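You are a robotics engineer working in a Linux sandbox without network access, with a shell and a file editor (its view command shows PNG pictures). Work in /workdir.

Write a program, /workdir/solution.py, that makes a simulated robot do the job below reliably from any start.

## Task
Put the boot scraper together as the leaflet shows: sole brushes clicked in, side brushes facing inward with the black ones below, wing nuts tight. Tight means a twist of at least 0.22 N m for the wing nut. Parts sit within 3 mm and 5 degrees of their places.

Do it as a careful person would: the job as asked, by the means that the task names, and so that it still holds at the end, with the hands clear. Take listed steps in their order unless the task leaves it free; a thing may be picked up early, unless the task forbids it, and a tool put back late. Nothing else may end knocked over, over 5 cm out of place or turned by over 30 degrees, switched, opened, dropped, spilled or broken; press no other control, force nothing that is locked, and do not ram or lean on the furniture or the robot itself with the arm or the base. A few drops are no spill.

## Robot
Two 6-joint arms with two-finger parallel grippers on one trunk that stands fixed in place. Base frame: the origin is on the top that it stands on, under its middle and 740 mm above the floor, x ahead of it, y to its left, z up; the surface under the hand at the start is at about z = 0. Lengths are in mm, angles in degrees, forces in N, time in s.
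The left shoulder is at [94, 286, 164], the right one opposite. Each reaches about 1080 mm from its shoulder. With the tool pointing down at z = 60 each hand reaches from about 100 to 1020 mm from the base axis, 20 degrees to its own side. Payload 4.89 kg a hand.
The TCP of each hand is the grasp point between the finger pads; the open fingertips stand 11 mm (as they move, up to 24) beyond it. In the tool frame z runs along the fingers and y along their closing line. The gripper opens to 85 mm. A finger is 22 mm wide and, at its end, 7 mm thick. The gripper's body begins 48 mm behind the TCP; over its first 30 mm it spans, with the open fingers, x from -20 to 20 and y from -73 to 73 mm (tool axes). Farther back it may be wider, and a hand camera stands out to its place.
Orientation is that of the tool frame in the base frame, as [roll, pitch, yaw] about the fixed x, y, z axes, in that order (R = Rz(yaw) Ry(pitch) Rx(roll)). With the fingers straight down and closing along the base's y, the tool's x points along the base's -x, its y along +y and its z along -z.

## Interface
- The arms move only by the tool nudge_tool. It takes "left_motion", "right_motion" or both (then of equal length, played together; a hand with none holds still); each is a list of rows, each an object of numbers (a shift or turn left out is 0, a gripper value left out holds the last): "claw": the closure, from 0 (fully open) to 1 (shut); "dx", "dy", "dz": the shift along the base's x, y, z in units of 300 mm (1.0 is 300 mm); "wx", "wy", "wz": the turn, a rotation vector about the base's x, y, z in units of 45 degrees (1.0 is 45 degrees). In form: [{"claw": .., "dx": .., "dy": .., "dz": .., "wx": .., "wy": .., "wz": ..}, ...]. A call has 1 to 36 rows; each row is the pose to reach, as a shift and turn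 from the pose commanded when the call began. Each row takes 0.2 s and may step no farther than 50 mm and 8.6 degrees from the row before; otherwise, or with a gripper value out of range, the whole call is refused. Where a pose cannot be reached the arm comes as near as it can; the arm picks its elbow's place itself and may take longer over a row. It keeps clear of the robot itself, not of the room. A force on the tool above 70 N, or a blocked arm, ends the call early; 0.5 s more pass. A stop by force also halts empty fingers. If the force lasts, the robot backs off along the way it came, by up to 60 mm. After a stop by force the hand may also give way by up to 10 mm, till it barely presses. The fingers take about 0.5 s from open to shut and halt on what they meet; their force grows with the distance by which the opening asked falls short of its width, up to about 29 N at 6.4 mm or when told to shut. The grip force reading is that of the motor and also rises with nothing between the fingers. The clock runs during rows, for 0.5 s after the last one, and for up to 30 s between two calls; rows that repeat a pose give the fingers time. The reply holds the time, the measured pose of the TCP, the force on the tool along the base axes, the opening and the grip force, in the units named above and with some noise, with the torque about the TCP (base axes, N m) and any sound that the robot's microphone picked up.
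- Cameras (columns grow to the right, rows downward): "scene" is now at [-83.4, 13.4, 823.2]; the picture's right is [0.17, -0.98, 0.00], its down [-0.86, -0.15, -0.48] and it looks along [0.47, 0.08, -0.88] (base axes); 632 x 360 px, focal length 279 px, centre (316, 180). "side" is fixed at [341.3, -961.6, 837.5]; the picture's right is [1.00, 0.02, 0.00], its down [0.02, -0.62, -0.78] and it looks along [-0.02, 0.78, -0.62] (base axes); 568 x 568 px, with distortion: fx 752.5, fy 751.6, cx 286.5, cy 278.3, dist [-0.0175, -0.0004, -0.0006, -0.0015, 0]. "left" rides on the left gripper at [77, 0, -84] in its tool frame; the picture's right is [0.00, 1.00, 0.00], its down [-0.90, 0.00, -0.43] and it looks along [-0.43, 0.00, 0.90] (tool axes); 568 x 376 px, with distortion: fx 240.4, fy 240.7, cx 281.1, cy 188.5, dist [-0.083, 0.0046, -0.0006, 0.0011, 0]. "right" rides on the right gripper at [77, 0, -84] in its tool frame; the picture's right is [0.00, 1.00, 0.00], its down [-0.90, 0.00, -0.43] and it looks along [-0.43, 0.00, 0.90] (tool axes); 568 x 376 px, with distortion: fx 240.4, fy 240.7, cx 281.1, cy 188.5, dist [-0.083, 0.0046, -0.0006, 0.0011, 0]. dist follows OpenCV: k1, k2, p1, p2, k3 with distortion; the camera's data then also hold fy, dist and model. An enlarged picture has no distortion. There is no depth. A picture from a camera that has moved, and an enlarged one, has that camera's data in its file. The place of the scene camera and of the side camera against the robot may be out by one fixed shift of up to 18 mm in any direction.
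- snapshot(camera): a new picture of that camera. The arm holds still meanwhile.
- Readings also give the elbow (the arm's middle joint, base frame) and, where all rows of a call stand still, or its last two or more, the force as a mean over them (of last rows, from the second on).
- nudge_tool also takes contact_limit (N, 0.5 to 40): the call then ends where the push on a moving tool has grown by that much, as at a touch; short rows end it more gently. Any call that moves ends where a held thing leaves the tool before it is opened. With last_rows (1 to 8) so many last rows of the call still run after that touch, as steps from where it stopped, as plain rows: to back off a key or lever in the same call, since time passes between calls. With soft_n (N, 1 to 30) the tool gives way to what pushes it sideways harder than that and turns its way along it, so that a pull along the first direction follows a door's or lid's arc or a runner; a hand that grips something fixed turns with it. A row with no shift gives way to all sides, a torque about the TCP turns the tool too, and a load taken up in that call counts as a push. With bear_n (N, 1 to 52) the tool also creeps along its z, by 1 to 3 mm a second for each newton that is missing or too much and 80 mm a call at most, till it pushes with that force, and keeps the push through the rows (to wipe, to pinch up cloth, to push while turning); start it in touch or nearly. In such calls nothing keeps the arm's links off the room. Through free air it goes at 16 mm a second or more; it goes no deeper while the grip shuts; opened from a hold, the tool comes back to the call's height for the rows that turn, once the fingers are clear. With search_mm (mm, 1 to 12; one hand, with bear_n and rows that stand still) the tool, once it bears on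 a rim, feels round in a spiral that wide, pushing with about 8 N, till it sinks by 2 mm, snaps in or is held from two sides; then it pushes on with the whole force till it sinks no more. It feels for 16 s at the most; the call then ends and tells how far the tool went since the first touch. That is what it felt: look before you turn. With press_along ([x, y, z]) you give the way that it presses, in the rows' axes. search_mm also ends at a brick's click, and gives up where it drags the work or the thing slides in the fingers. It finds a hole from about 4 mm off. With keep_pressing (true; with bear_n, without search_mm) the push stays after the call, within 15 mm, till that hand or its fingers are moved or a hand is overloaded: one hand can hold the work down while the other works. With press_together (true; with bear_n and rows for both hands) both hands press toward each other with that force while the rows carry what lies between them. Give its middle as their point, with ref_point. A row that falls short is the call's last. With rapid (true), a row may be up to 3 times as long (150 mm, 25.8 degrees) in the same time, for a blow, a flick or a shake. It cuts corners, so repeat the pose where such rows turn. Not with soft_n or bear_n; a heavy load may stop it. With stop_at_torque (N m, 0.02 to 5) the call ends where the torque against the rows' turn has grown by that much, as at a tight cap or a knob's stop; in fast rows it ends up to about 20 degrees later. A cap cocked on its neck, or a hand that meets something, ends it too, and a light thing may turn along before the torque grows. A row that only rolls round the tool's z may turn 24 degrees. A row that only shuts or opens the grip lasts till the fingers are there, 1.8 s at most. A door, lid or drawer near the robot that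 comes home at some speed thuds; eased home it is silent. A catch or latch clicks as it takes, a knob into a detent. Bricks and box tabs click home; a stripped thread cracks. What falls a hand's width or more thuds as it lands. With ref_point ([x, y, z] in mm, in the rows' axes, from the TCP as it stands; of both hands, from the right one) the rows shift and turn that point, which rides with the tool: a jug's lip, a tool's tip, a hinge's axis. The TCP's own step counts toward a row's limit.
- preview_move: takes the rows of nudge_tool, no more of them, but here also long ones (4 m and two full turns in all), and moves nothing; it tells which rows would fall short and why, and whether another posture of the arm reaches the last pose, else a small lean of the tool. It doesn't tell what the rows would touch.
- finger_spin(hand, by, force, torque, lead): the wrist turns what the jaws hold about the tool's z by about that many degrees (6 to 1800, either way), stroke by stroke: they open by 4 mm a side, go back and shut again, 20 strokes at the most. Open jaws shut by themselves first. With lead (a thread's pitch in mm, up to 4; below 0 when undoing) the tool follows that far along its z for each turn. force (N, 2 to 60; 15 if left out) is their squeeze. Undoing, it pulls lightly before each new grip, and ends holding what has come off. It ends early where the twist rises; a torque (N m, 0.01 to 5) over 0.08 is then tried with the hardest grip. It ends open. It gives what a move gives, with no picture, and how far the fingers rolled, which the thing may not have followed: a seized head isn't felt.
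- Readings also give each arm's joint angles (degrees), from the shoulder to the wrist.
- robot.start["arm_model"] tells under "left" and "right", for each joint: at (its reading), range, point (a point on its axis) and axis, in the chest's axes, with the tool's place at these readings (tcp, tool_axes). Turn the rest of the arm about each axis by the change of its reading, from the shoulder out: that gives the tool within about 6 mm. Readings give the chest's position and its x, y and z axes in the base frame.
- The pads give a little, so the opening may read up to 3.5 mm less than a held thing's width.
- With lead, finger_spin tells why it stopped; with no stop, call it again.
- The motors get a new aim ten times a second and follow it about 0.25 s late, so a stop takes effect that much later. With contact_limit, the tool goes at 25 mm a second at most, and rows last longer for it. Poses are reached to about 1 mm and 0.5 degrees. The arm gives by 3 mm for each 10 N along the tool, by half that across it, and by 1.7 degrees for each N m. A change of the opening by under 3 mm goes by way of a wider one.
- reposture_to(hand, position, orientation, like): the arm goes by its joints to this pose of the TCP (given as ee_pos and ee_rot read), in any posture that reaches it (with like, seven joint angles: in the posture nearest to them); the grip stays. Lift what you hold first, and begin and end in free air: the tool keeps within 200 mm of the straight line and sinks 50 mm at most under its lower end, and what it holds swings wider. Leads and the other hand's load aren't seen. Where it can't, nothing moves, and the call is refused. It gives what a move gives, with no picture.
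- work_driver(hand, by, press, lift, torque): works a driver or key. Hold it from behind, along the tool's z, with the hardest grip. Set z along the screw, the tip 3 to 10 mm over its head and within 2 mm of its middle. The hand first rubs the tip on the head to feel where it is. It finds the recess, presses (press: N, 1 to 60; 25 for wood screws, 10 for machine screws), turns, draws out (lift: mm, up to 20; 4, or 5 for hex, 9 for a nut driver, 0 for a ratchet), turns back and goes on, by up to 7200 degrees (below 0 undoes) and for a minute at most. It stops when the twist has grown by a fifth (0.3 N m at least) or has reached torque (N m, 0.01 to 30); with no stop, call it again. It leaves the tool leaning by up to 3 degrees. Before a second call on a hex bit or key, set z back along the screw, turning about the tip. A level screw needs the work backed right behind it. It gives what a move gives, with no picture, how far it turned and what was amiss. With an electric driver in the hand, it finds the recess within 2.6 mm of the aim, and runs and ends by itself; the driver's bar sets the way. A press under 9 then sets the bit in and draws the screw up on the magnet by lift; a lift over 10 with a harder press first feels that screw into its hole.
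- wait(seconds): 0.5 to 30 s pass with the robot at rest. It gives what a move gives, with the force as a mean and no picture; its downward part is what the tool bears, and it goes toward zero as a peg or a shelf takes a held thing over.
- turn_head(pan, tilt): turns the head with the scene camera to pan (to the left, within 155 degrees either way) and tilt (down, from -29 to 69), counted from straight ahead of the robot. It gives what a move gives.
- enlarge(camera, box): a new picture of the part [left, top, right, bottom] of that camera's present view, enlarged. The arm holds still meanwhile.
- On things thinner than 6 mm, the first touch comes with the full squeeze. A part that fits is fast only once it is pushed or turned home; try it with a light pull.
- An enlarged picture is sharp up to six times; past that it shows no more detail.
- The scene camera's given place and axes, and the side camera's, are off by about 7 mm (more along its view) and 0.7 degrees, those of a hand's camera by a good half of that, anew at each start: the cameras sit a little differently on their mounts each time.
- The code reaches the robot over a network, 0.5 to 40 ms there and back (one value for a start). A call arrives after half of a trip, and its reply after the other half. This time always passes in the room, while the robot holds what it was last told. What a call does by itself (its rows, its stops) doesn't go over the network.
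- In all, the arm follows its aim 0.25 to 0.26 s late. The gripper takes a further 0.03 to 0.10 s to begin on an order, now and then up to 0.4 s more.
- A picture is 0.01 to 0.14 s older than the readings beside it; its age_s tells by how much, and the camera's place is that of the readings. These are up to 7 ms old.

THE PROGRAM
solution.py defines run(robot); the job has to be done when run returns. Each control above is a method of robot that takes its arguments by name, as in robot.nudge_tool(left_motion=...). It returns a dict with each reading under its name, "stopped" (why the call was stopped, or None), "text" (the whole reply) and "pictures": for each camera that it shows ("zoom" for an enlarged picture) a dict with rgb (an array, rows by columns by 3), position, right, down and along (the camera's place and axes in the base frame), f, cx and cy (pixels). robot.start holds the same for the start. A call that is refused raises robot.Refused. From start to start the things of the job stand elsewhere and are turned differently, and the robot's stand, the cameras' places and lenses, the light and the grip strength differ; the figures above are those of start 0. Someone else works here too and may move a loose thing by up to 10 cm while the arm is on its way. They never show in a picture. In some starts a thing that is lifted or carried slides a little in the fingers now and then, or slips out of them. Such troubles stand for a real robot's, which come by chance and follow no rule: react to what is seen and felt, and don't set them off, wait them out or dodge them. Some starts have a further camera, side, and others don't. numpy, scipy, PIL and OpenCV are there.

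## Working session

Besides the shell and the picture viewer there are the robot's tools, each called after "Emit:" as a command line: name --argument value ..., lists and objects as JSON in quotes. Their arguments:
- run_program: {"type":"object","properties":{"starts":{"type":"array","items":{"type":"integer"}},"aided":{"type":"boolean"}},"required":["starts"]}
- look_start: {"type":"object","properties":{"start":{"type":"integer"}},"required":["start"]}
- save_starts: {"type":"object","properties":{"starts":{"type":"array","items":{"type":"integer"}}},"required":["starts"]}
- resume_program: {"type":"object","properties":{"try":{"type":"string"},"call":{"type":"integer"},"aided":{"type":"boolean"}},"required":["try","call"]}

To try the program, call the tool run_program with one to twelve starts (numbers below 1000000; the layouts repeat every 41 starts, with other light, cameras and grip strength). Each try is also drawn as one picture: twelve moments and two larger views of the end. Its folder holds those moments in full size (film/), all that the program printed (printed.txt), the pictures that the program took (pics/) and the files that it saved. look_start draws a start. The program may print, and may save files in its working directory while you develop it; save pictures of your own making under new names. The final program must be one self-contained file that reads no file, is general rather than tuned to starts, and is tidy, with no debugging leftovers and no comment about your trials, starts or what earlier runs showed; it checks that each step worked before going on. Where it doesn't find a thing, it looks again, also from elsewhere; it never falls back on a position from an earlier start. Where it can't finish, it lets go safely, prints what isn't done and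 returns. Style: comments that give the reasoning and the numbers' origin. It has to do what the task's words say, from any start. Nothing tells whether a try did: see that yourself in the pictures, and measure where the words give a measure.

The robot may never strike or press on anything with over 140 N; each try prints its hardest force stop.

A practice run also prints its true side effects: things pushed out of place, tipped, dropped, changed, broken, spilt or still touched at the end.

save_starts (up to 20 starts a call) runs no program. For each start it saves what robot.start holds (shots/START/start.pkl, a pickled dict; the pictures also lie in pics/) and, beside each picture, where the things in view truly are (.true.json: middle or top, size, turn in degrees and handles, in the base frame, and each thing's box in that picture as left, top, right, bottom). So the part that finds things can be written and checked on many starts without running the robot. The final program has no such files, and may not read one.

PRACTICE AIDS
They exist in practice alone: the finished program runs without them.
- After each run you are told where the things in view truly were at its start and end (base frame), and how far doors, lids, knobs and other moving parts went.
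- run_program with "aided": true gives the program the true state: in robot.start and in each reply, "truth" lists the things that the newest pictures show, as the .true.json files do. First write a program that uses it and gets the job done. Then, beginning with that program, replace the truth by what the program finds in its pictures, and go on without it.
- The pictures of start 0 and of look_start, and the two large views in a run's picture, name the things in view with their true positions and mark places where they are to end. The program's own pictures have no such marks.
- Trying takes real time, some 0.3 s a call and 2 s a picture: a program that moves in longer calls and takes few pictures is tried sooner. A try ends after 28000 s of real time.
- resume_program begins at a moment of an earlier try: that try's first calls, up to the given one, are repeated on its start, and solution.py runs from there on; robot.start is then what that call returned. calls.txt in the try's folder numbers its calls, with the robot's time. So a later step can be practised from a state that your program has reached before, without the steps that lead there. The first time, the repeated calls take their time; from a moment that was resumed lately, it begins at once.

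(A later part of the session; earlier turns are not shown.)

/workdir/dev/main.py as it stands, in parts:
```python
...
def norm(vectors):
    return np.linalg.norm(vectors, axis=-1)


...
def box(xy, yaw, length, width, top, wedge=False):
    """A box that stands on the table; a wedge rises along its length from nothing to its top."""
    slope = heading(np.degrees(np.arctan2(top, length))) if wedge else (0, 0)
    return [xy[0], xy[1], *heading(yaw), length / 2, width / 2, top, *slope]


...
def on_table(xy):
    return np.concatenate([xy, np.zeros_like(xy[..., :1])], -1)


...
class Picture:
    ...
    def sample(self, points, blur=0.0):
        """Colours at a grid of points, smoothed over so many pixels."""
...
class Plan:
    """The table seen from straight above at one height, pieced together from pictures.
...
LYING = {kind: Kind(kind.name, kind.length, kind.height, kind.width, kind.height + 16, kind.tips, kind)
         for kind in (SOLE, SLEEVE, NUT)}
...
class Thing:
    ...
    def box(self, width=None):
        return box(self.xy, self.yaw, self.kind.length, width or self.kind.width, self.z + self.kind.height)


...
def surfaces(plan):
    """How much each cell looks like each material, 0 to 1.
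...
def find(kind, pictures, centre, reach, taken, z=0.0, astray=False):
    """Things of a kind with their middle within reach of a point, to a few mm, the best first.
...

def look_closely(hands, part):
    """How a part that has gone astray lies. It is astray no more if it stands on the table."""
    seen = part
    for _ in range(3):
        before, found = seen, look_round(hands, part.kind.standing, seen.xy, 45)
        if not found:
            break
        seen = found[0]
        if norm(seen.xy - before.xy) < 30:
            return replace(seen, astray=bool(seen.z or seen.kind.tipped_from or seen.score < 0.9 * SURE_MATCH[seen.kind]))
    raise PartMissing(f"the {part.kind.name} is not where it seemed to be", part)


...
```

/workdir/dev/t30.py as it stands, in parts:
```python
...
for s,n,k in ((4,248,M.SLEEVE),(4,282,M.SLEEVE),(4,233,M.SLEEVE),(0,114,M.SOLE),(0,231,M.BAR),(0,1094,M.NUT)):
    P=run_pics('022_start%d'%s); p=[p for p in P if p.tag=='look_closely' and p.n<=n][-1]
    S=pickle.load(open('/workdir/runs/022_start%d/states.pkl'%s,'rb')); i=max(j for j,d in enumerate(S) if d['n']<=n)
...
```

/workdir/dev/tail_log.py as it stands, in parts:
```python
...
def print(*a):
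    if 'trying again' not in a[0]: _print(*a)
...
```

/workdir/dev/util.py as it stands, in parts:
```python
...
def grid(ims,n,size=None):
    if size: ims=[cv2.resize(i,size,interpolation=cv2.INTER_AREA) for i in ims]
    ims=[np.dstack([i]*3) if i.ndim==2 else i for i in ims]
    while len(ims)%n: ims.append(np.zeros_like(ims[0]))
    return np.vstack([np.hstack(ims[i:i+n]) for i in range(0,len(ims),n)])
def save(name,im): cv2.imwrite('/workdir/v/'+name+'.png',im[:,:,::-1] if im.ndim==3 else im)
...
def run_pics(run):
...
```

```bash
cd /workdir/dev; cat > t31.py <<'E'
from util import *; import main as M, time
np.set_printoptions(precision=2,suppress=True,linewidth=200)
ims=[]
for s,n in ((4,248),(4,282),(6,250)):
    P=run_pics('022_start%d'%s); p=[p for p in P if p.tag=='look_closely' and p.n<=n][-1]
    t=min([t for t in p.meta['truth'] if 'sleeve' in t['name']],key=lambda t:M.norm(t['centre'][:2]-p.arg.xy)); c=np.array(t['centre'][:2])
    plan=M.Plan([p],c-25,c+25,12,.25); S=M.surfaces(plan)
    rgb=p.sample(M.on_table(plan.xy)+12*M.UP).astype(np.uint8)
    ims+=[rgb,(np.clip((plan.tint[...,1]-plan.tint[...,0])*4,0,1)*255).astype(np.uint8),(S['grey']*255).astype(np.uint8),(S['filled']*255).astype(np.uint8),(np.clip(plan.tint[...,2]*.5+.6,0,1)*255).astype(np.uint8)]
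    print(t['yaw'],[ (x.xy-c,x.yaw,x.score) for x in M.find(M.LYING[M.SLEEVE],[p],c,20,[M.box((0,0),0,1,1,1)],0,True)])
save('a',grid(ims,5))
E
python t31.py
```

```text
-4.0 [(array([0.04, 0.47]), np.float64(165.20353668149124), 0.4253884553909302)]
-4.0 [(array([ 2.28, -0.89]), np.float64(10.789079835346957), 0.47114241123199463)]
-126.0 [(array([ 0.83, -0.63]), np.float64(54.28824165830899), 0.8536122441291809)]
```

View /workdir/v/a.png

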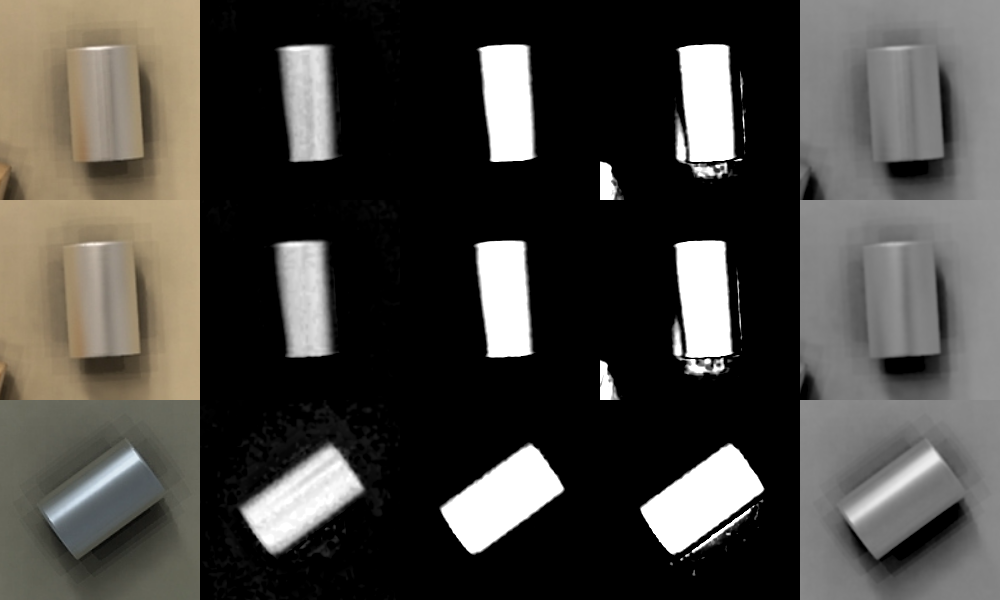

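```bash
cd /workdir; wc -l src/*.py; cat dev/build.sh; cat src/p0_head.py src/p1_geom.py src/p2_room.py
```

```text
    19 src/p0_head.py
    91 src/p1_geom.py
   115 src/p2_room.py
   139 src/p3_picture.py
   316 src/p4_hand.py
   145 src/p5_things.py
   201 src/p6_find.py
   139 src/p7_fit.py
   214 src/p8_grip.py
   254 src/p90_look.py
   323 src/p91_handle.py
   109 src/p92_job.py
  2065 total
#!/bin/bash
# usage: build.sh [tail.py]
cd /workdir/src; cat p[0-9]*.py > /workdir/dev/main.py
cp /workdir/dev/main.py /workdir/solution.py
if [ -n "$1" ]; then cat /workdir/dev/$1 >> /workdir/solution.py; fi
"""Puts the boot scraper together with two arms, seeing only through the hand cameras.

Lengths are in mm, angles in degrees, forces in N. A pose of a hand is six numbers: the TCP,
the tool's tilt from straight down (a rotation vector about x and y) and its yaw. At yaw 0 the
fingers close along y and the hand camera is on the robot's side of them.
"""
import copy
import itertools
from dataclasses import dataclass, replace

import cv2
import numpy as np
from scipy import ndimage
from scipy.optimize import least_squares
from scipy.spatial.transform import Rotation
from scipy.stats import theilslopes

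cv2.setNumThreads(1)


# ---------------------------------------------------------------- geometry

UP = np.array([0.0, 0.0, 1.0])
TOOL_DOWN = np.diag([-1.0, 1.0, -1.0])


class Trouble(Exception):
    """A step cannot be finished the way it was begun."""


class BaseLost(Trouble):
    pass


class PartLost(Trouble):
    def __init__(self, message, part):
        super().__init__(message)
        self.part = part


class PartMissing(PartLost):
    """A closer look does not show the part."""


def rotation(vector):
    return Rotation.from_rotvec(vector, degrees=True).as_matrix()


def rotation_vector(matrix):
    return Rotation.from_matrix(matrix).as_rotvec(degrees=True)


def about_z(angle):
    return rotation(np.multiply.outer(angle, UP))


def heading(angle):
    return np.stack([np.cos(np.radians(angle)), np.sin(np.radians(angle))], -1)


def wrap(angle, period=360.0):
    return (angle + period / 2) % period - period / 2


def norm(vectors):
    return np.linalg.norm(vectors, axis=-1)


def near(xy, points, reach):
    """How many of the points lie within reach of a point."""
    return int((norm(np.reshape(points, (-1, 2)) - xy) < reach).sum())


def make_pose(xy, z, yaw, lean=0.0, roll=0.0):
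    """lean turns the tool about its closing line (the wrist away from the camera), roll across."""
    tilt = lean * heading(yaw + 90) + roll * heading(yaw)
    return np.array([xy[0], xy[1], z, tilt[0], tilt[1], yaw], float)


def at_height(pose, z):
    return np.r_[pose[:2], z, pose[3:]]


def lift(height):
    """The change of a pose that raises it."""
    return np.r_[height * UP, 0, 0, 0]


def tool_axes(pose):
    pose = np.asarray(pose, float)
    tilt = np.concatenate([pose[..., 3:5], np.zeros_like(pose[..., :1])], -1)
    return rotation(tilt) @ about_z(pose[..., 5]) @ TOOL_DOWN


def pose_from(position, axes):
    axis = np.cross(-UP, axes[:, 2])
    tilt = axis / max(norm(axis), 1e-9) * np.degrees(np.arctan2(norm(axis), -axes[2, 2]))
    level = rotation(-tilt) @ axes @ TOOL_DOWN
    return np.r_[position, tilt[:2], np.degrees(np.arctan2(level[1, 0], level[0, 0]))]


def from_tool(poses, points):
    """Points given in the tool frame, in the base frame, for each of the poses."""
    return np.asarray(poses)[..., None, :3] + points @ np.swapaxes(tool_axes(poses), -1, -2)


def stride(step):
    """Length of a change of pose; a row allows 50 mm or 8.6 degrees, so a degree counts 5.8."""
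    return np.maximum(norm(step[..., :3]), 5.8 * norm(step[..., 3:]))


# ---------------------------------------------------------------- room and arms

def box(xy, yaw, length, width, top, wedge=False):
    """A box that stands on the table; a wedge rises along its length from nothing to its top."""
    slope = heading(np.degrees(np.arctan2(top, length))) if wedge else (0, 0)
    return [xy[0], xy[1], *heading(yaw), length / 2, width / 2, top, *slope]


def box_corners(shape, spare=0.0):
    x, y, cos, sin, half_length, half_width, top = shape[:7]
    local = itertools.product(*np.outer([half_length + spare, half_width + spare], (-1, 1)), (0, top))
    return [x, y, 0] + np.array(list(local)) @ [[cos, sin, 0], [-sin, cos, 0], [0, 0, 1]]


def box_distance(points, boxes):
    """Distance of each point from the nearest of the boxes."""
    x, y, cos, sin, half_length, half_width, top, run, rise = np.asarray(boxes, np.float32).T
    px, py, pz = np.moveaxis(np.asarray(points, np.float32), -1, 0)[..., None]
    along, across = (px - x) * cos + (py - y) * sin, (py - y) * cos - (px - x) * sin
    outside = np.sqrt(np.maximum(np.abs(along) - half_length, 0) ** 2 + np.maximum(pz - top, 0) ** 2
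                      + np.maximum(np.abs(across) - half_width, 0) ** 2)
    return np.maximum(outside, pz * run - (along + half_length) * rise).min(-1)


def on_table(xy):
    return np.concatenate([xy, np.zeros_like(xy[..., :1])], -1)


def sphere_gap(centres, radii, others, other_radii):
    gaps = norm(centres[..., :, None, :] - others[..., None, :, :])
    return (gaps - radii[:, None] - other_radii).min((-1, -2))


def fingertip(width):
    """How far the tips stand beyond the TCP: they swing on 57 mm links, 11 mm when open."""
    return 11 + 57.15 * (np.sqrt(1 - ((width / 2 - 5.75) / 57.15) ** 2) - 0.766)


# Camera, the box opposite it, body, knuckles and fingers as spheres in the tool frame (x, y, z, radius).
HAND_SPHERES = np.array([[82, 0, -107, 30], [-45, 0, -108, 30], [0, 0, -135, 45], [0, 0, -95, 45],
                         [0, -49, -80, 22], [0, 49, -80, 22], [0, -48, -42, 24], [0, 48, -42, 24],
                         [0, -28, 5, 20], [0, 28, 5, 20]], float)
CAMERA_AT = np.array([77.0, 0.0, -84.0])


class Linkage:
    """Where the links of one arm go for a pose of its hand, with the elbow up.

    The lengths are those of robot.start["arm_model"]. The forearm swings in a plane through the
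    first axis; the upper arm and the tool lie 138 and 134 mm beside it, toward the other arm.
    """
    UPPER, FORE, WRIST, TOOL, ASIDE = 425.0, 392.0, 100.0, 242.0, 134.0

    def __init__(self, shoulder):
        self.shoulder = np.asarray(shoulder, float)
        self.inward = -np.sign(self.shoulder[1])

    def bearing(self, poses):
        """Direction of the arm's plane; the last joint stands at the hand's yaw less this."""
        wrist = (poses[..., :3] - self.TOOL * tool_axes(poses)[..., 2] - self.shoulder)[..., :2]
        aside = np.arcsin(np.minimum(self.ASIDE / norm(wrist), 1))
        return np.degrees(np.arctan2(wrist[..., 1], wrist[..., 0]) - self.inward * aside)

    def unwound(self, poses):
        """The same poses, with the yaw counted the way the last joint gets there."""
        poses = np.array(poses, float)
        bearing = self.bearing(poses)
        poses[..., 5] = bearing + wrap(poses[..., 5] - bearing)
        return poses

    def spheres(self, poses):
        """Centres (pose by sphere), radii, and how far each pose is from what the arm cannot do."""
        poses = np.atleast_2d(poses)
        axes = tool_axes(poses)
        tool = axes[:, :, 2]
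        out = np.c_[heading(self.bearing(poses)), np.zeros(len(poses))]
        left = np.cross(UP, out)
        aside = self.inward * left
        wrist2 = poses[:, :3] - self.TOOL * tool
        link = np.cross(tool, left)
        link /= norm(link)[:, None]
        wrist1 = wrist2 - self.WRIST * link - self.ASIDE * aside
        reach = wrist1 - self.shoulder
        span = norm(reach)
        bend = (self.UPPER ** 2 + span ** 2 - self.FORE ** 2) / (2 * self.UPPER * span)
        rise = np.arctan2(reach[:, 2], (reach * out).sum(1)) + np.arccos(np.clip(bend, -1, 1))
        elbow = self.shoulder + self.UPPER * (np.cos(rise)[:, None] * out + np.outer(np.sin(rise), UP))
        shoulder = self.shoulder + 0 * out

        def rod(start, end, radius, count):
            shares = np.linspace(0, 1, count)[:, None]
            return start[:, None] + shares * (end - start)[:, None], np.full(count, radius)

        # Radii of the housings, as seen beside lengths that are known.
        root = [rod(shoulder - 140 * UP, shoulder + 20 * UP, 64.0, 3),
                rod(shoulder + 50 * aside, shoulder + 150 * aside, 61.0, 3),
                rod(shoulder + 138 * aside, elbow + 138 * aside, 52.0, 10)]
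        middle = [rod(elbow + 20 * aside, elbow + 147 * aside, 60.0, 3),
                  rod(elbow + 7 * aside, wrist1 + 7 * aside, 42.0, 10)]
        end = [rod(wrist1 - 13 * aside, wrist1 + 90 * aside, 44.0, 3),
               rod(wrist2 - 110 * link, wrist2, 44.0, 3),
               rod(wrist2 - 20 * tool, wrist2 + 60 * tool, 44.0, 3),
               (from_tool(poses, HAND_SPHERES[:, :3]), HAND_SPHERES[:, 3])]

        def joined(rods):
            return np.concatenate([c for c, _ in rods], 1), np.concatenate([r for _, r in rods])

        # The last joint ends at 175 degrees and the elbow's ends leave a span of 118 to 817 mm.
        # preview_move refuses poses in which these spheres come within 25 mm of the arm's own root.
        spin = np.degrees(np.arccos(np.clip(-(axes[:, :, 0] * link).sum(1), -1, 1)))
        slack = np.min([2 * (168 - spin), 2 * (810 - span), span - 130, 2 * (175 - np.degrees(rise)),
                        norm((wrist2 - self.shoulder)[:, :2]) - self.ASIDE - 20,
                        sphere_gap(*joined(end), *joined(root)) - 25], 0)
        return (*joined(root + middle + end), slack)
```

```bash
cd /workdir; cat src/p3_picture.py src/p4_hand.py
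```

```text
# ---------------------------------------------------------------- pictures

class Camera:
    """What is learnt about a hand camera: how it sits off its given place, and its colour cast."""

    def __init__(self):
        self.mount = np.zeros(6)  # shift and turn, in the camera's own axes
        self.table_tint = None


class Picture:
    def __init__(self, data, camera):
        self.rgb = np.asarray(data["rgb"])
        self.camera = camera
        self.given_place = np.array(data["position"], float)
        self.given_axes = np.array([data["right"], data["down"], data["along"]], float).T
        self.focal = np.array([data["f"], data.get("fy") or data["f"]], float)
        self.centre = np.array([data["cx"], data["cy"]], float)
        self.distortion = np.array(data["dist"], float) if "dist" in data else np.zeros(5)
        self.hidden = np.zeros(self.rgb.shape[:2], np.uint8)  # up to which height each pixel is blocked

    @property
    def place(self):
        return self.given_place + self.given_axes @ self.camera.mount[:3]

    @property
    def axes(self):
        return self.given_axes @ rotation(self.camera.mount[3:])

    def project(self, points):
        """Pixels of points; those behind or far beside the camera get a pixel far outside."""
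        local = (np.asarray(points, float) - self.place) @ self.axes
        depth = np.maximum(local[..., 2], 1e-3)
        x, y = local[..., 0] / depth, local[..., 1] / depth
        k1, k2, p1, p2, _ = self.distortion
        r2 = np.minimum(x * x + y * y, 4.0)
        gain = 1 + k1 * r2 + k2 * r2 * r2
        pixels = np.stack([x * gain + 2 * p1 * x * y + p2 * (r2 + 2 * x * x),
                           y * gain + 2 * p2 * x * y + p1 * (r2 + 2 * y * y)], -1)
        return np.clip(pixels * self.focal + self.centre, -1e4, 1e4)

    def shows(self, points):
        column, row = np.moveaxis(np.round(self.project(points)).astype(int), -1, 0)
        rows, columns = self.hidden.shape
        inside = (column > 1) & (column < columns - 2) & (row > 1) & (row < rows - 2)
        hidden = self.hidden[np.clip(row, 0, rows - 1), np.clip(column, 0, columns - 1)]
        return inside & (hidden <= np.maximum(points[..., 2], 0))

    def pixel_size(self, point):
        return ((point - self.place) @ self.axes[:, 2]) / self.focal[0]

    def rays(self, pixels):
        lens = np.array([[self.focal[0], 0, self.centre[0]], [0, self.focal[1], self.centre[1]], [0, 0, 1]])
        flat = cv2.undistortPoints(np.reshape(pixels, (-1, 1, 2)).astype(float), lens, self.distortion)[:, 0]
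        rays = np.c_[flat, np.ones(len(flat))] @ self.axes.T
        return (rays / norm(rays)[:, None]).reshape(*np.shape(pixels)[:-1], 3)

    def hide_spheres(self, centres, radii):
        rows, columns = self.hidden.shape
        coarse = np.stack(np.meshgrid(np.linspace(0, columns, 72), np.linspace(0, rows, 48)), -1)
        views = centres - self.place
        hit = self.rays(coarse) @ views.T > np.sqrt(np.maximum(norm(views) ** 2 - radii ** 2, 1))
        self.hidden |= 255 * cv2.resize(hit.any(-1).astype(np.uint8), (columns, rows))

    def hide(self, corners, below=255):
        outline = cv2.convexHull(self.project(corners).astype(np.int32))
        self.hidden = np.maximum(self.hidden, cv2.fillConvexPoly(np.zeros_like(self.hidden), outline, int(below)))

    def sample(self, points, blur=0.0):
        """Colours at a grid of points, smoothed over so many pixels."""
        image = self.rgb.astype(np.float32)
        if blur > 0.3:
            image = cv2.GaussianBlur(image, (0, 0), blur)
        return cv2.remap(image, self.project(points).astype(np.float32), None, cv2.INTER_LINEAR,
                         borderMode=cv2.BORDER_REPLICATE)


def tints(rgb):
    """Red and blue against green, and green itself, as logarithms: shade changes only the last."""
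    log = np.log(np.asarray(rgb, np.float32) + 2)
    return np.stack([log[..., 0] - log[..., 1], log[..., 2] - log[..., 1], log[..., 1]], -1)


def learn_table_tint(picture):
    """Table and paper are the two big smooth surfaces in view, and the table is the yellower."""
    tint = tints(cv2.GaussianBlur(picture.rgb.astype(np.float32), (0, 0), 1.5))
    slope = np.hypot(*np.gradient(tint[..., 2]))
    smooth = tint[(cv2.blur(slope, (7, 7)) < 0.008) & (tint[..., 2] > np.log(40))]
    counts, reds, blues = np.histogram2d(smooth[:, 0], smooth[:, 1], 120, [[-0.6, 0.6]] * 2)
    counts = ndimage.gaussian_filter(counts, 1.5)
    peaks = np.argwhere((counts == ndimage.maximum_filter(counts, 7)) & (counts > 0.4 * counts.max()))
    red, blue = peaks[np.argmin(peaks[:, 1])]
    near = smooth[norm(smooth[:, :2] - [reds[red] + 0.005, blues[blue] + 0.005]) < 0.04]
    picture.camera.table_tint = np.median(near, 0)


class Plan:
    """The table seen from straight above at one height, pieced together from pictures.

    Columns run along x and rows along y. Each cell comes from the picture that sees it most
    steeply and sharply, and holds its tints less those of the bare table.
    """

    def __init__(self, pictures, low, high, z, cell):
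        self.low, self.cell = np.asarray(low, float), cell
        self.xy = np.stack(np.meshgrid(np.arange(low[0], high[0], cell), np.arange(low[1], high[1], cell)), -1)
        points = on_table(self.xy) + z * UP
        self.tint = np.zeros(points.shape, np.float32)
        best, glare = np.zeros(points.shape[:2]), np.zeros(points.shape[:2], bool)
        for picture in pictures:
            rays = picture.place - points
            worth = picture.shows(points) * (rays[..., 2] / norm(rays)) ** 3 * picture.focal[0] / rays[..., 2]
            rgb = picture.sample(points, max(0.5 * cell * worth.max(), 0.7))
            better = worth > best
            self.tint[better] = tints(rgb[better]) - picture.camera.table_tint
            best[better], glare[better] = worth[better], rgb[better][:, 0] > 250
        self.seen = best > 0
        self.glare = self.opened(glare & (self.tint[..., 1] > -0.05), 24)  # overexposed table turns white

    def opened(self, mask, narrowest):
        square = np.ones((int(narrowest / self.cell) | 1,) * 2, np.uint8)
        return cv2.morphologyEx(mask.astype(np.uint8), cv2.MORPH_OPEN, square) > 0

    def patches(self, mask, narrowest, least_area):
        """The cells' places for each connected patch of a mask, without thin bits and small ones."""
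        labels, count = ndimage.label(self.opened(mask & self.seen, narrowest))
        patches = [self.xy[labels == i + 1] for i in range(count)]
        return [patch for patch in patches if len(patch) * self.cell ** 2 > least_area]


def table_corner(pictures):
    """The far and the left edge of the table, as far as the pictures show bare table."""
    plan = Plan(pictures, (0, -700), (1100, 1200), 0, 4.0)
    patches = plan.patches((norm(plan.tint[..., :2]) < 0.055) & (plan.tint[..., 2] > -1.2), 20, 5000)
    if not patches:
        raise Trouble("the table is not in view")
    return np.percentile(np.concatenate(patches), 99.7, axis=0)


# ---------------------------------------------------------------- hands

TRAVEL_Z = 180.0  # TCP height at which any held part clears the studs with room to spare
MARGIN = 14.0  # kept between an arm and the room; long rows stray by up to 8 mm
SIGHT = 13.0  # the middle of the view that the fingers leave free lies this far off the tool's z
NOTHING = np.zeros((0, 4))


def finger_points(width):
    """Outline of the two fingers in the tool frame: 22 mm wide, 7 mm thick at the tip."""
    rings = [(0, 11, 7), (6, 11, 12.5), (20, 11, 13.5), (33, 12, 17), (42, 14, 32), (62, 20, 36)]
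    return np.array([[[x * half, side * min(width / 2 + y * thick, 73), fingertip(width) - back]
                      for back, half, thick in rings for x in (-1, 0, 1) for y in (0, 1)]
                     for side in (-1, 1)])


class Hand:
    """One arm: its readings, its motions and its camera."""

    def __init__(self, robot, side, room):
        self.robot, self.side, self.room = robot, side, room
        start = robot.start
        self.arm = Linkage(np.add(start["arm_model"][side]["point"][0], start["chest position"]))
        self.camera = Camera()
        self.other = None
        self.grip = None  # on the part that it carries
        self.shunned = []  # poses at which something went wrong
        self.read(start)
        self.first_pose = self.pose
        self.aim = self.pose  # the pose commanded, from which rows are counted
        self.parked = False

    def read(self, reply):
        self.reply = reply
        axes = Rotation.from_euler("xyz", reply[self.side + "_ee_rot"], degrees=True).as_matrix()
        self.pose = self.arm.unwound(pose_from(reply[self.side + "_ee_pos"], axes))
        self.force = np.array(reply[self.side + "_wrist_force"], float)
        self.moment = np.array(reply[self.side + "_moment"], float)
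        self.width = reply[self.side + "_gripper_width"]

    # -- single calls

    def ask(self, control, **arguments):
        try:
            reply = control(**arguments)
        except self.robot.Refused as refusal:
            raise Trouble(f"a call was refused: {refusal}") from refusal
        self.room.heard += " ".join(line for line in reply.get("text", "").splitlines() if line.startswith("heard"))
        return reply

    def follow(self, poses, width=None, **options):
        """One call through the poses. Returns whether it ran to its end."""
        poses = np.atleast_2d(poses)
        shifts = (poses[:, :3] - self.aim[:3]) / 300
        turns = rotation_vector(tool_axes(poses) @ tool_axes(self.aim).T) / 45
        rows = [dict(zip(("dx", "dy", "dz", "wx", "wy", "wz"), row.tolist())) for row in np.c_[shifts, turns]]
        if width is not None:
            rows[0]["claw"] = float(1 - width / 85)
        self.read(self.ask(self.robot.nudge_tool, **{self.side + "_motion": rows}, **options))
        self.parked = False
        stopped, goal = bool(self.reply["stopped"]), self.arm.unwound(poses[-1])
        if "bear_n" in options:  # the tool has crept down, and a search has led it sideways too
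            goal = self.pose if "search_mm" in options else at_height(goal, self.pose[2])
        if not stopped and stride(self.pose - goal) > 25:
            self.shunned.append(goal)
            stopped = True
        self.aim = self.pose if stopped else goal
        self.check_grip()
        return not stopped

    def check_grip(self):
        grip = self.grip
        if grip is None or self.width > grip.width - 5:
            return
        self.grip = None
        self.hold(3)  # time for empty fingers to shut
        if self.width < 2:
            raise PartLost(f"the {grip.kind.name} has slipped out of the fingers", grip.part(self.pose))
        self.grip = replace(grip, width=self.width, askew=True)
        if not grip.askew:
            raise Trouble(f"the {grip.kind.name} has turned in the fingers")

    def hold(self, rows=1, width=None, **options):
        return self.follow([self.aim] * rows, width, **options)

    def line(self, goal, width=None, step=45.0, ease=False, **options):
        """A straight move. The arm strays the more the longer its last rows, so ease shortens them."""
        start = self.aim
        length = stride(goal - start)
        rests, last = [0.0], 1.0 if ease else step
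        while rests[-1] + last < length:
            rests.append(rests[-1] + last)
            last = min(1.5 * last, step)
        poses = [goal + (start - goal) * rest / max(length, 1e-9) for rest in reversed(rests)]
        # 20 rows turn by less than half a turn, beyond which a rotation vector is ambiguous.
        return all(self.follow(poses[i:i + 20], width, **options) for i in range(0, len(poses), 20))

    def creep(self, goal, force=7.0):
        """A slow, straight move among things, which ends at a touch. Returns whether it got there."""
        return self.line(self.arm.unwound(goal), step=10, ease=True, contact_limit=force)

    def settle(self, goal, tolerance=0.55):
        if not self.creep(goal):
            raise Trouble("the hand met something")
        self.correct(goal, tolerance)

    def correct(self, goal, tolerance=0.55):
        """The aim has steps of 1 mm and 0.5 degrees; this mends it by the readings, but not against a push."""
        goal = self.arm.unwound(goal)
        for _ in range(10):
            error = goal - self.pose
            worst = max(np.abs((error[:3] @ tool_axes(goal))[:2]).max(), abs(error[2]) / 2,
                        np.abs(error[3:]).max() * 1.75)
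            if worst < tolerance or norm(self.force[:2]) > 4:
                break
            self.follow(self.aim + 0.7 * error)

    def roll(self, angle, drop=0.0, **options):
        """Turns about the tool's own axis, for which a row allows 24 degrees."""
        count = int(abs(angle) / 23) + 1
        return self.follow(self.aim + np.outer(np.arange(1, count + 1) / count, [0, 0, -drop, 0, 0, angle]), **options)

    def sink(self, z, force):
        """Lets the tool bear down with a force, till it is at a height or sinks no more.

        Returns how far it stays above that height. It sinks by 1.8 mm a second for each newton.
        """
        before = np.inf
        while z + 1.5 < self.pose[2] < before - 0.5:
            before = self.pose[2]
            self.hold(int(np.clip((before - z) / (0.36 * force) - 1, 2, 12)), bear_n=force, press_along=[0, 0, -1])
        return self.pose[2] - z

    def tug(self):
        """Whether what is in the fingers stays where it is under a light pull."""
        return not self.follow([self.pose + lift(0.5 * i) for i in range(1, 11)], contact_limit=2.5)

    def let_go(self):
        self.grip = None
        self.hold(1, min(self.width + 8, 85))

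    def rise(self, z=TRAVEL_Z):
        """Straight up, slowly at first, since the fingers may be between things."""
        start = self.aim
        heights = start[2] + np.cumsum(np.minimum(2 * 1.25 ** np.arange(35), 45))
        if z > start[2]:
            self.follow([at_height(start, h) for h in heights[heights < z]] + [at_height(start, z)])

    def lift_out(self):
        """Rises with a part. One that lies under the bulge of a shoulder is first drawn aside."""
        if self.grip.askew and not self.creep(self.aim + lift(8), 12):
            part = self.grip.part(self.pose)
            self.shunned.append(self.pose)
            self.let_go()
            raise PartLost(f"what the fingers hold does not come up like a {part.kind.name}", part)
        shifts = np.pad(np.r_[[[0, 0]], ring(15), ring(30), ring(50)], ((0, 0), (0, 4)))
        furniture = self.room.furniture()
        gaps = np.array([self.room_left(np.linspace(self.aim + shift + lift(40), at_height(self.aim + shift, TRAVEL_Z), 6),
                                        boxes=furniture, fingers=False).min() for shift in shifts])
        shift = shifts[np.argmax(np.minimum(gaps, 1) - 0.05 * norm(shifts))]
        if shift.any():
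            self.creep(self.aim + shift + lift(15))
        self.rise()

    # -- free ways

    def room_left(self, poses, load=None, boxes=None, other=None, fingers=True):
        """Least gap at each pose between this arm and everything else, its own limits included."""
        poses = np.atleast_2d(poses)
        if load is None:
            load = NOTHING if self.grip is None else self.grip.load()
        centres, radii, slack = self.arm.spheres(poses)
        others, other_radii, _ = self.other.arm.spheres(self.other.park_pose() if other is None else other)
        # The arms keep about 20 mm between these spheres by themselves, and stop there.
        gaps = [slack, sphere_gap(centres[:, 6:], radii[6:], others, other_radii) - 22,
                (centres[:, 6:-4, 2] - radii[6:-4]).min(1)]  # the table
        boxes = self.room.boxes() if boxes is None else boxes
        moving = slice(6, None if fingers else -4)  # the first six make up the shoulder
        gaps.append((box_distance(centres[:, moving], boxes) - radii[moving]).min(1))
        if len(load):
            carried = from_tool(poses, load[:, :3])
            gaps += [(box_distance(carried, boxes) - load[:, 3]).min(1),
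                     sphere_gap(carried, load[:, 3], centres[:, :29], radii[:29]),  # up to the wrist
                     sphere_gap(carried, load[:, 3], others, other_radii)]
        gaps = np.min(gaps, 0)
        for shunned in self.shunned:  # and all that lies under it
            gaps[(stride(at_height(shunned, 0) - poses * [1, 1, 0, 1, 1, 1]) < 10) & (poses[:, 2] < shunned[2] + 10)] = 0
        return gaps

    def park_pose(self):
        """High above its own shoulder, where the other arm passes underneath."""
        return make_pose(self.arm.shoulder[:2] + [250, 100 * self.arm.inward], 620, 0)

    def route(self, start, goal, other=None):
        """The corners of a short, clear way, or None."""
        ends = start, goal = self.arm.unwound([start, goal])
        boxes = self.room.boxes()
        tight = np.maximum(self.room_left(ends, None, boxes, other), -15) - 3

        def clear(poses):
            # Near an end that lies closer to something, the margin grows from what is there.
            needed = np.minimum(MARGIN, (tight + 0.1 * stride(poses[:, None] - ends)).min(1))
            return self.room_left(poses, None, boxes, other) >= needed

        def joins(a, b):
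            return clear(np.linspace(a, b, int(stride(b - a) / 20) + 2)[1:]).all()

        if joins(start, goal):
            return [goal]
        middle = (start + goal) / 2
        spots = [start[:2], goal[:2], middle[:2]] + [
            self.arm.shoulder[:2] + reach * heading(angle * self.arm.inward)
            for reach, angle in itertools.product((260, 360, 470), (-30, -5, 20, 45, 70))]
        turns = [start[3:], goal[3:], middle[3:], start[3:] * UP, goal[3:] * UP]
        stops = self.arm.unwound([np.r_[xy, z, turn] for xy, z, turn in
                                  itertools.product(spots, (200, 270, 350, 450, 560), turns)])
        stops = np.unique(stops[clear(stops)].round(1), axis=0)
        # Ways grow from both ends, by way of the stops with the least detour first, till they meet.
        trees = [[start]], [[goal]]
        for stop in sorted(stops, key=lambda stop: stride(stop - ends).sum() + 0.3 * norm(stop[:3] - ends[:, :3]).sum()):
            links = [next((way for way in tree[:1] + sorted(tree[1:], key=lambda way: stride(way[-1] - stop))[:3]
                           if joins(way[-1], stop)), None) for tree in trees]
            if all(links):
                way, corners = links[0] + [stop] + links[1][::-1], [0]
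                while corners[-1] < len(way) - 1:  # leaves out the corners that are not needed
                    corners.append(next((i for i in range(len(way) - 1, corners[-1] + 1, -1)
                                         if joins(way[corners[-1]], way[i])), corners[-1] + 1))
                return [way[i] for i in corners[1:]]
            for tree, link in zip(trees, links):
                tree += [link + [stop]] if link else []
        return None

    def travel(self, goal, width=None):
        """Goes to a pose in free air by a clear way, the other arm having made room."""
        self.other.park()
        self._travel(goal, width, self.other.pose)

    def park(self):
        if not self.parked:
            self._travel(self.park_pose(), None, self.other.pose)
            self.parked = True

    def _travel(self, goal, width, other):
        way = self.route(self.aim, goal, other)
        if way is None:
            raise Trouble(f"no clear way for the {self.side} arm")
        for corner in way:
            needed = stride(corner - self.aim) > 0.5 or width is not None
            if needed and not self.line(corner, width, ease=self.room_left(corner)[0] < 2 * MARGIN):
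                raise Trouble(f"the {self.side} arm was held up on its way")
            width = None

    def first_clear(self, poses, costs):
        """The cheapest of some poses in free air at which the arm is clear, or None."""
        order = np.argsort(costs)
        for chunk in np.array_split(order, len(order) // 60 + 1):
            clear = chunk[self.room_left(poses[chunk]) >= MARGIN + 4]
            if len(clear):
                return clear[0]
        return None

    def viewpoint(self, target, distance, lowest=TRAVEL_Z, slant=(0, 0)):
        """A pose from which the camera sees a point from above, slanting by so many degrees toward x and y.

        Returns the pose that the room allows and by how many degrees it is off that view, or None.
        """
        ways = np.array(list(itertools.product(range(-180, 180, 20), (-24, -12, 0, 12, 24), range(-36, 37, 12))))
        poses = np.array([make_pose((0, 0), 0, yaw, SIGHT + lean, roll) for yaw, lean, roll in ways])
        sight = np.array([-np.sin(np.radians(SIGHT)), 0, np.cos(np.radians(SIGHT))])
        poses[:, :3] = target - tool_axes(poses) @ (CAMERA_AT + distance * sight)
        poses[:, 2] = np.maximum(poses[:, 2], lowest)
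        poses = self.arm.unwound(poses)
        rays = from_tool(poses, CAMERA_AT[None])[:, 0] - target
        off = norm(np.degrees(rays[:, :2] / norm(rays)[:, None]) - slant)
        best = self.first_clear(poses, off + 0.1 * np.abs(poses[:, 5] - self.pose[5]))
        return None if best is None else (poses[best], off[best])

    # -- pictures

    def picture_from(self, data, pose=None):
        """A picture with the places marked in which the arms and the own fingers hide the table."""
        pose = self.pose if pose is None else pose
        picture = Picture(data, self.camera)
        centres, radii, _ = self.arm.spheres(pose)
        picture.hide_spheres(centres[0, :-13], radii[:-13] + 12)  # the last 13 are the hand itself
        centres, radii, _ = self.other.arm.spheres(self.other.pose)
        picture.hide_spheres(centres[0], radii + 12)
        for finger in from_tool(pose, finger_points(self.width).reshape(-1, 3)).reshape(2, -1, 6, 3):
            for lower, upper in zip(finger, finger[1:]):
                picture.hide(np.r_[lower, upper])
        picture.hide(from_tool(pose, np.array(list(itertools.product((-20, 20), (-73, 73), (-46, -62))))))  # the body
        return picture

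    def view(self, pose):
        """What the camera would take in at a pose, as a picture whose colours mean nothing."""
        data = self.robot.start["pictures"][self.side]
        turn = tool_axes(pose) @ tool_axes(self.first_pose).T
        moved = {axis: turn @ data[axis] for axis in ("right", "down", "along")}
        moved["position"] = pose[:3] + turn @ (data["position"] - self.first_pose[:3])
        return self.picture_from({**data, **moved}, pose)

    def snapshot(self):
        return self.picture_from(self.ask(self.robot.snapshot, camera=self.side)["pictures"][self.side])

    def zoom(self, points):
        """An enlarged picture that takes in the points, as far as they lie in the camera's view."""
        view = self.view(self.pose)
        size = np.array(view.rgb.shape[1::-1], float)
        pixels = np.clip(view.project(np.reshape(points, (-1, 3))), 0, size)
        low, high = pixels.min(0), pixels.max(0)
        extent = np.minimum(np.maximum(high - low, size / 6), size)  # sharp up to six times
        low = np.clip((low + high - extent) / 2, 0, size - extent)
        frame = [int(value) for value in np.r_[low, low + extent]]
        return self.picture_from(self.ask(self.robot.enlarge, camera=self.side, box=frame)["pictures"]["zoom"])
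```

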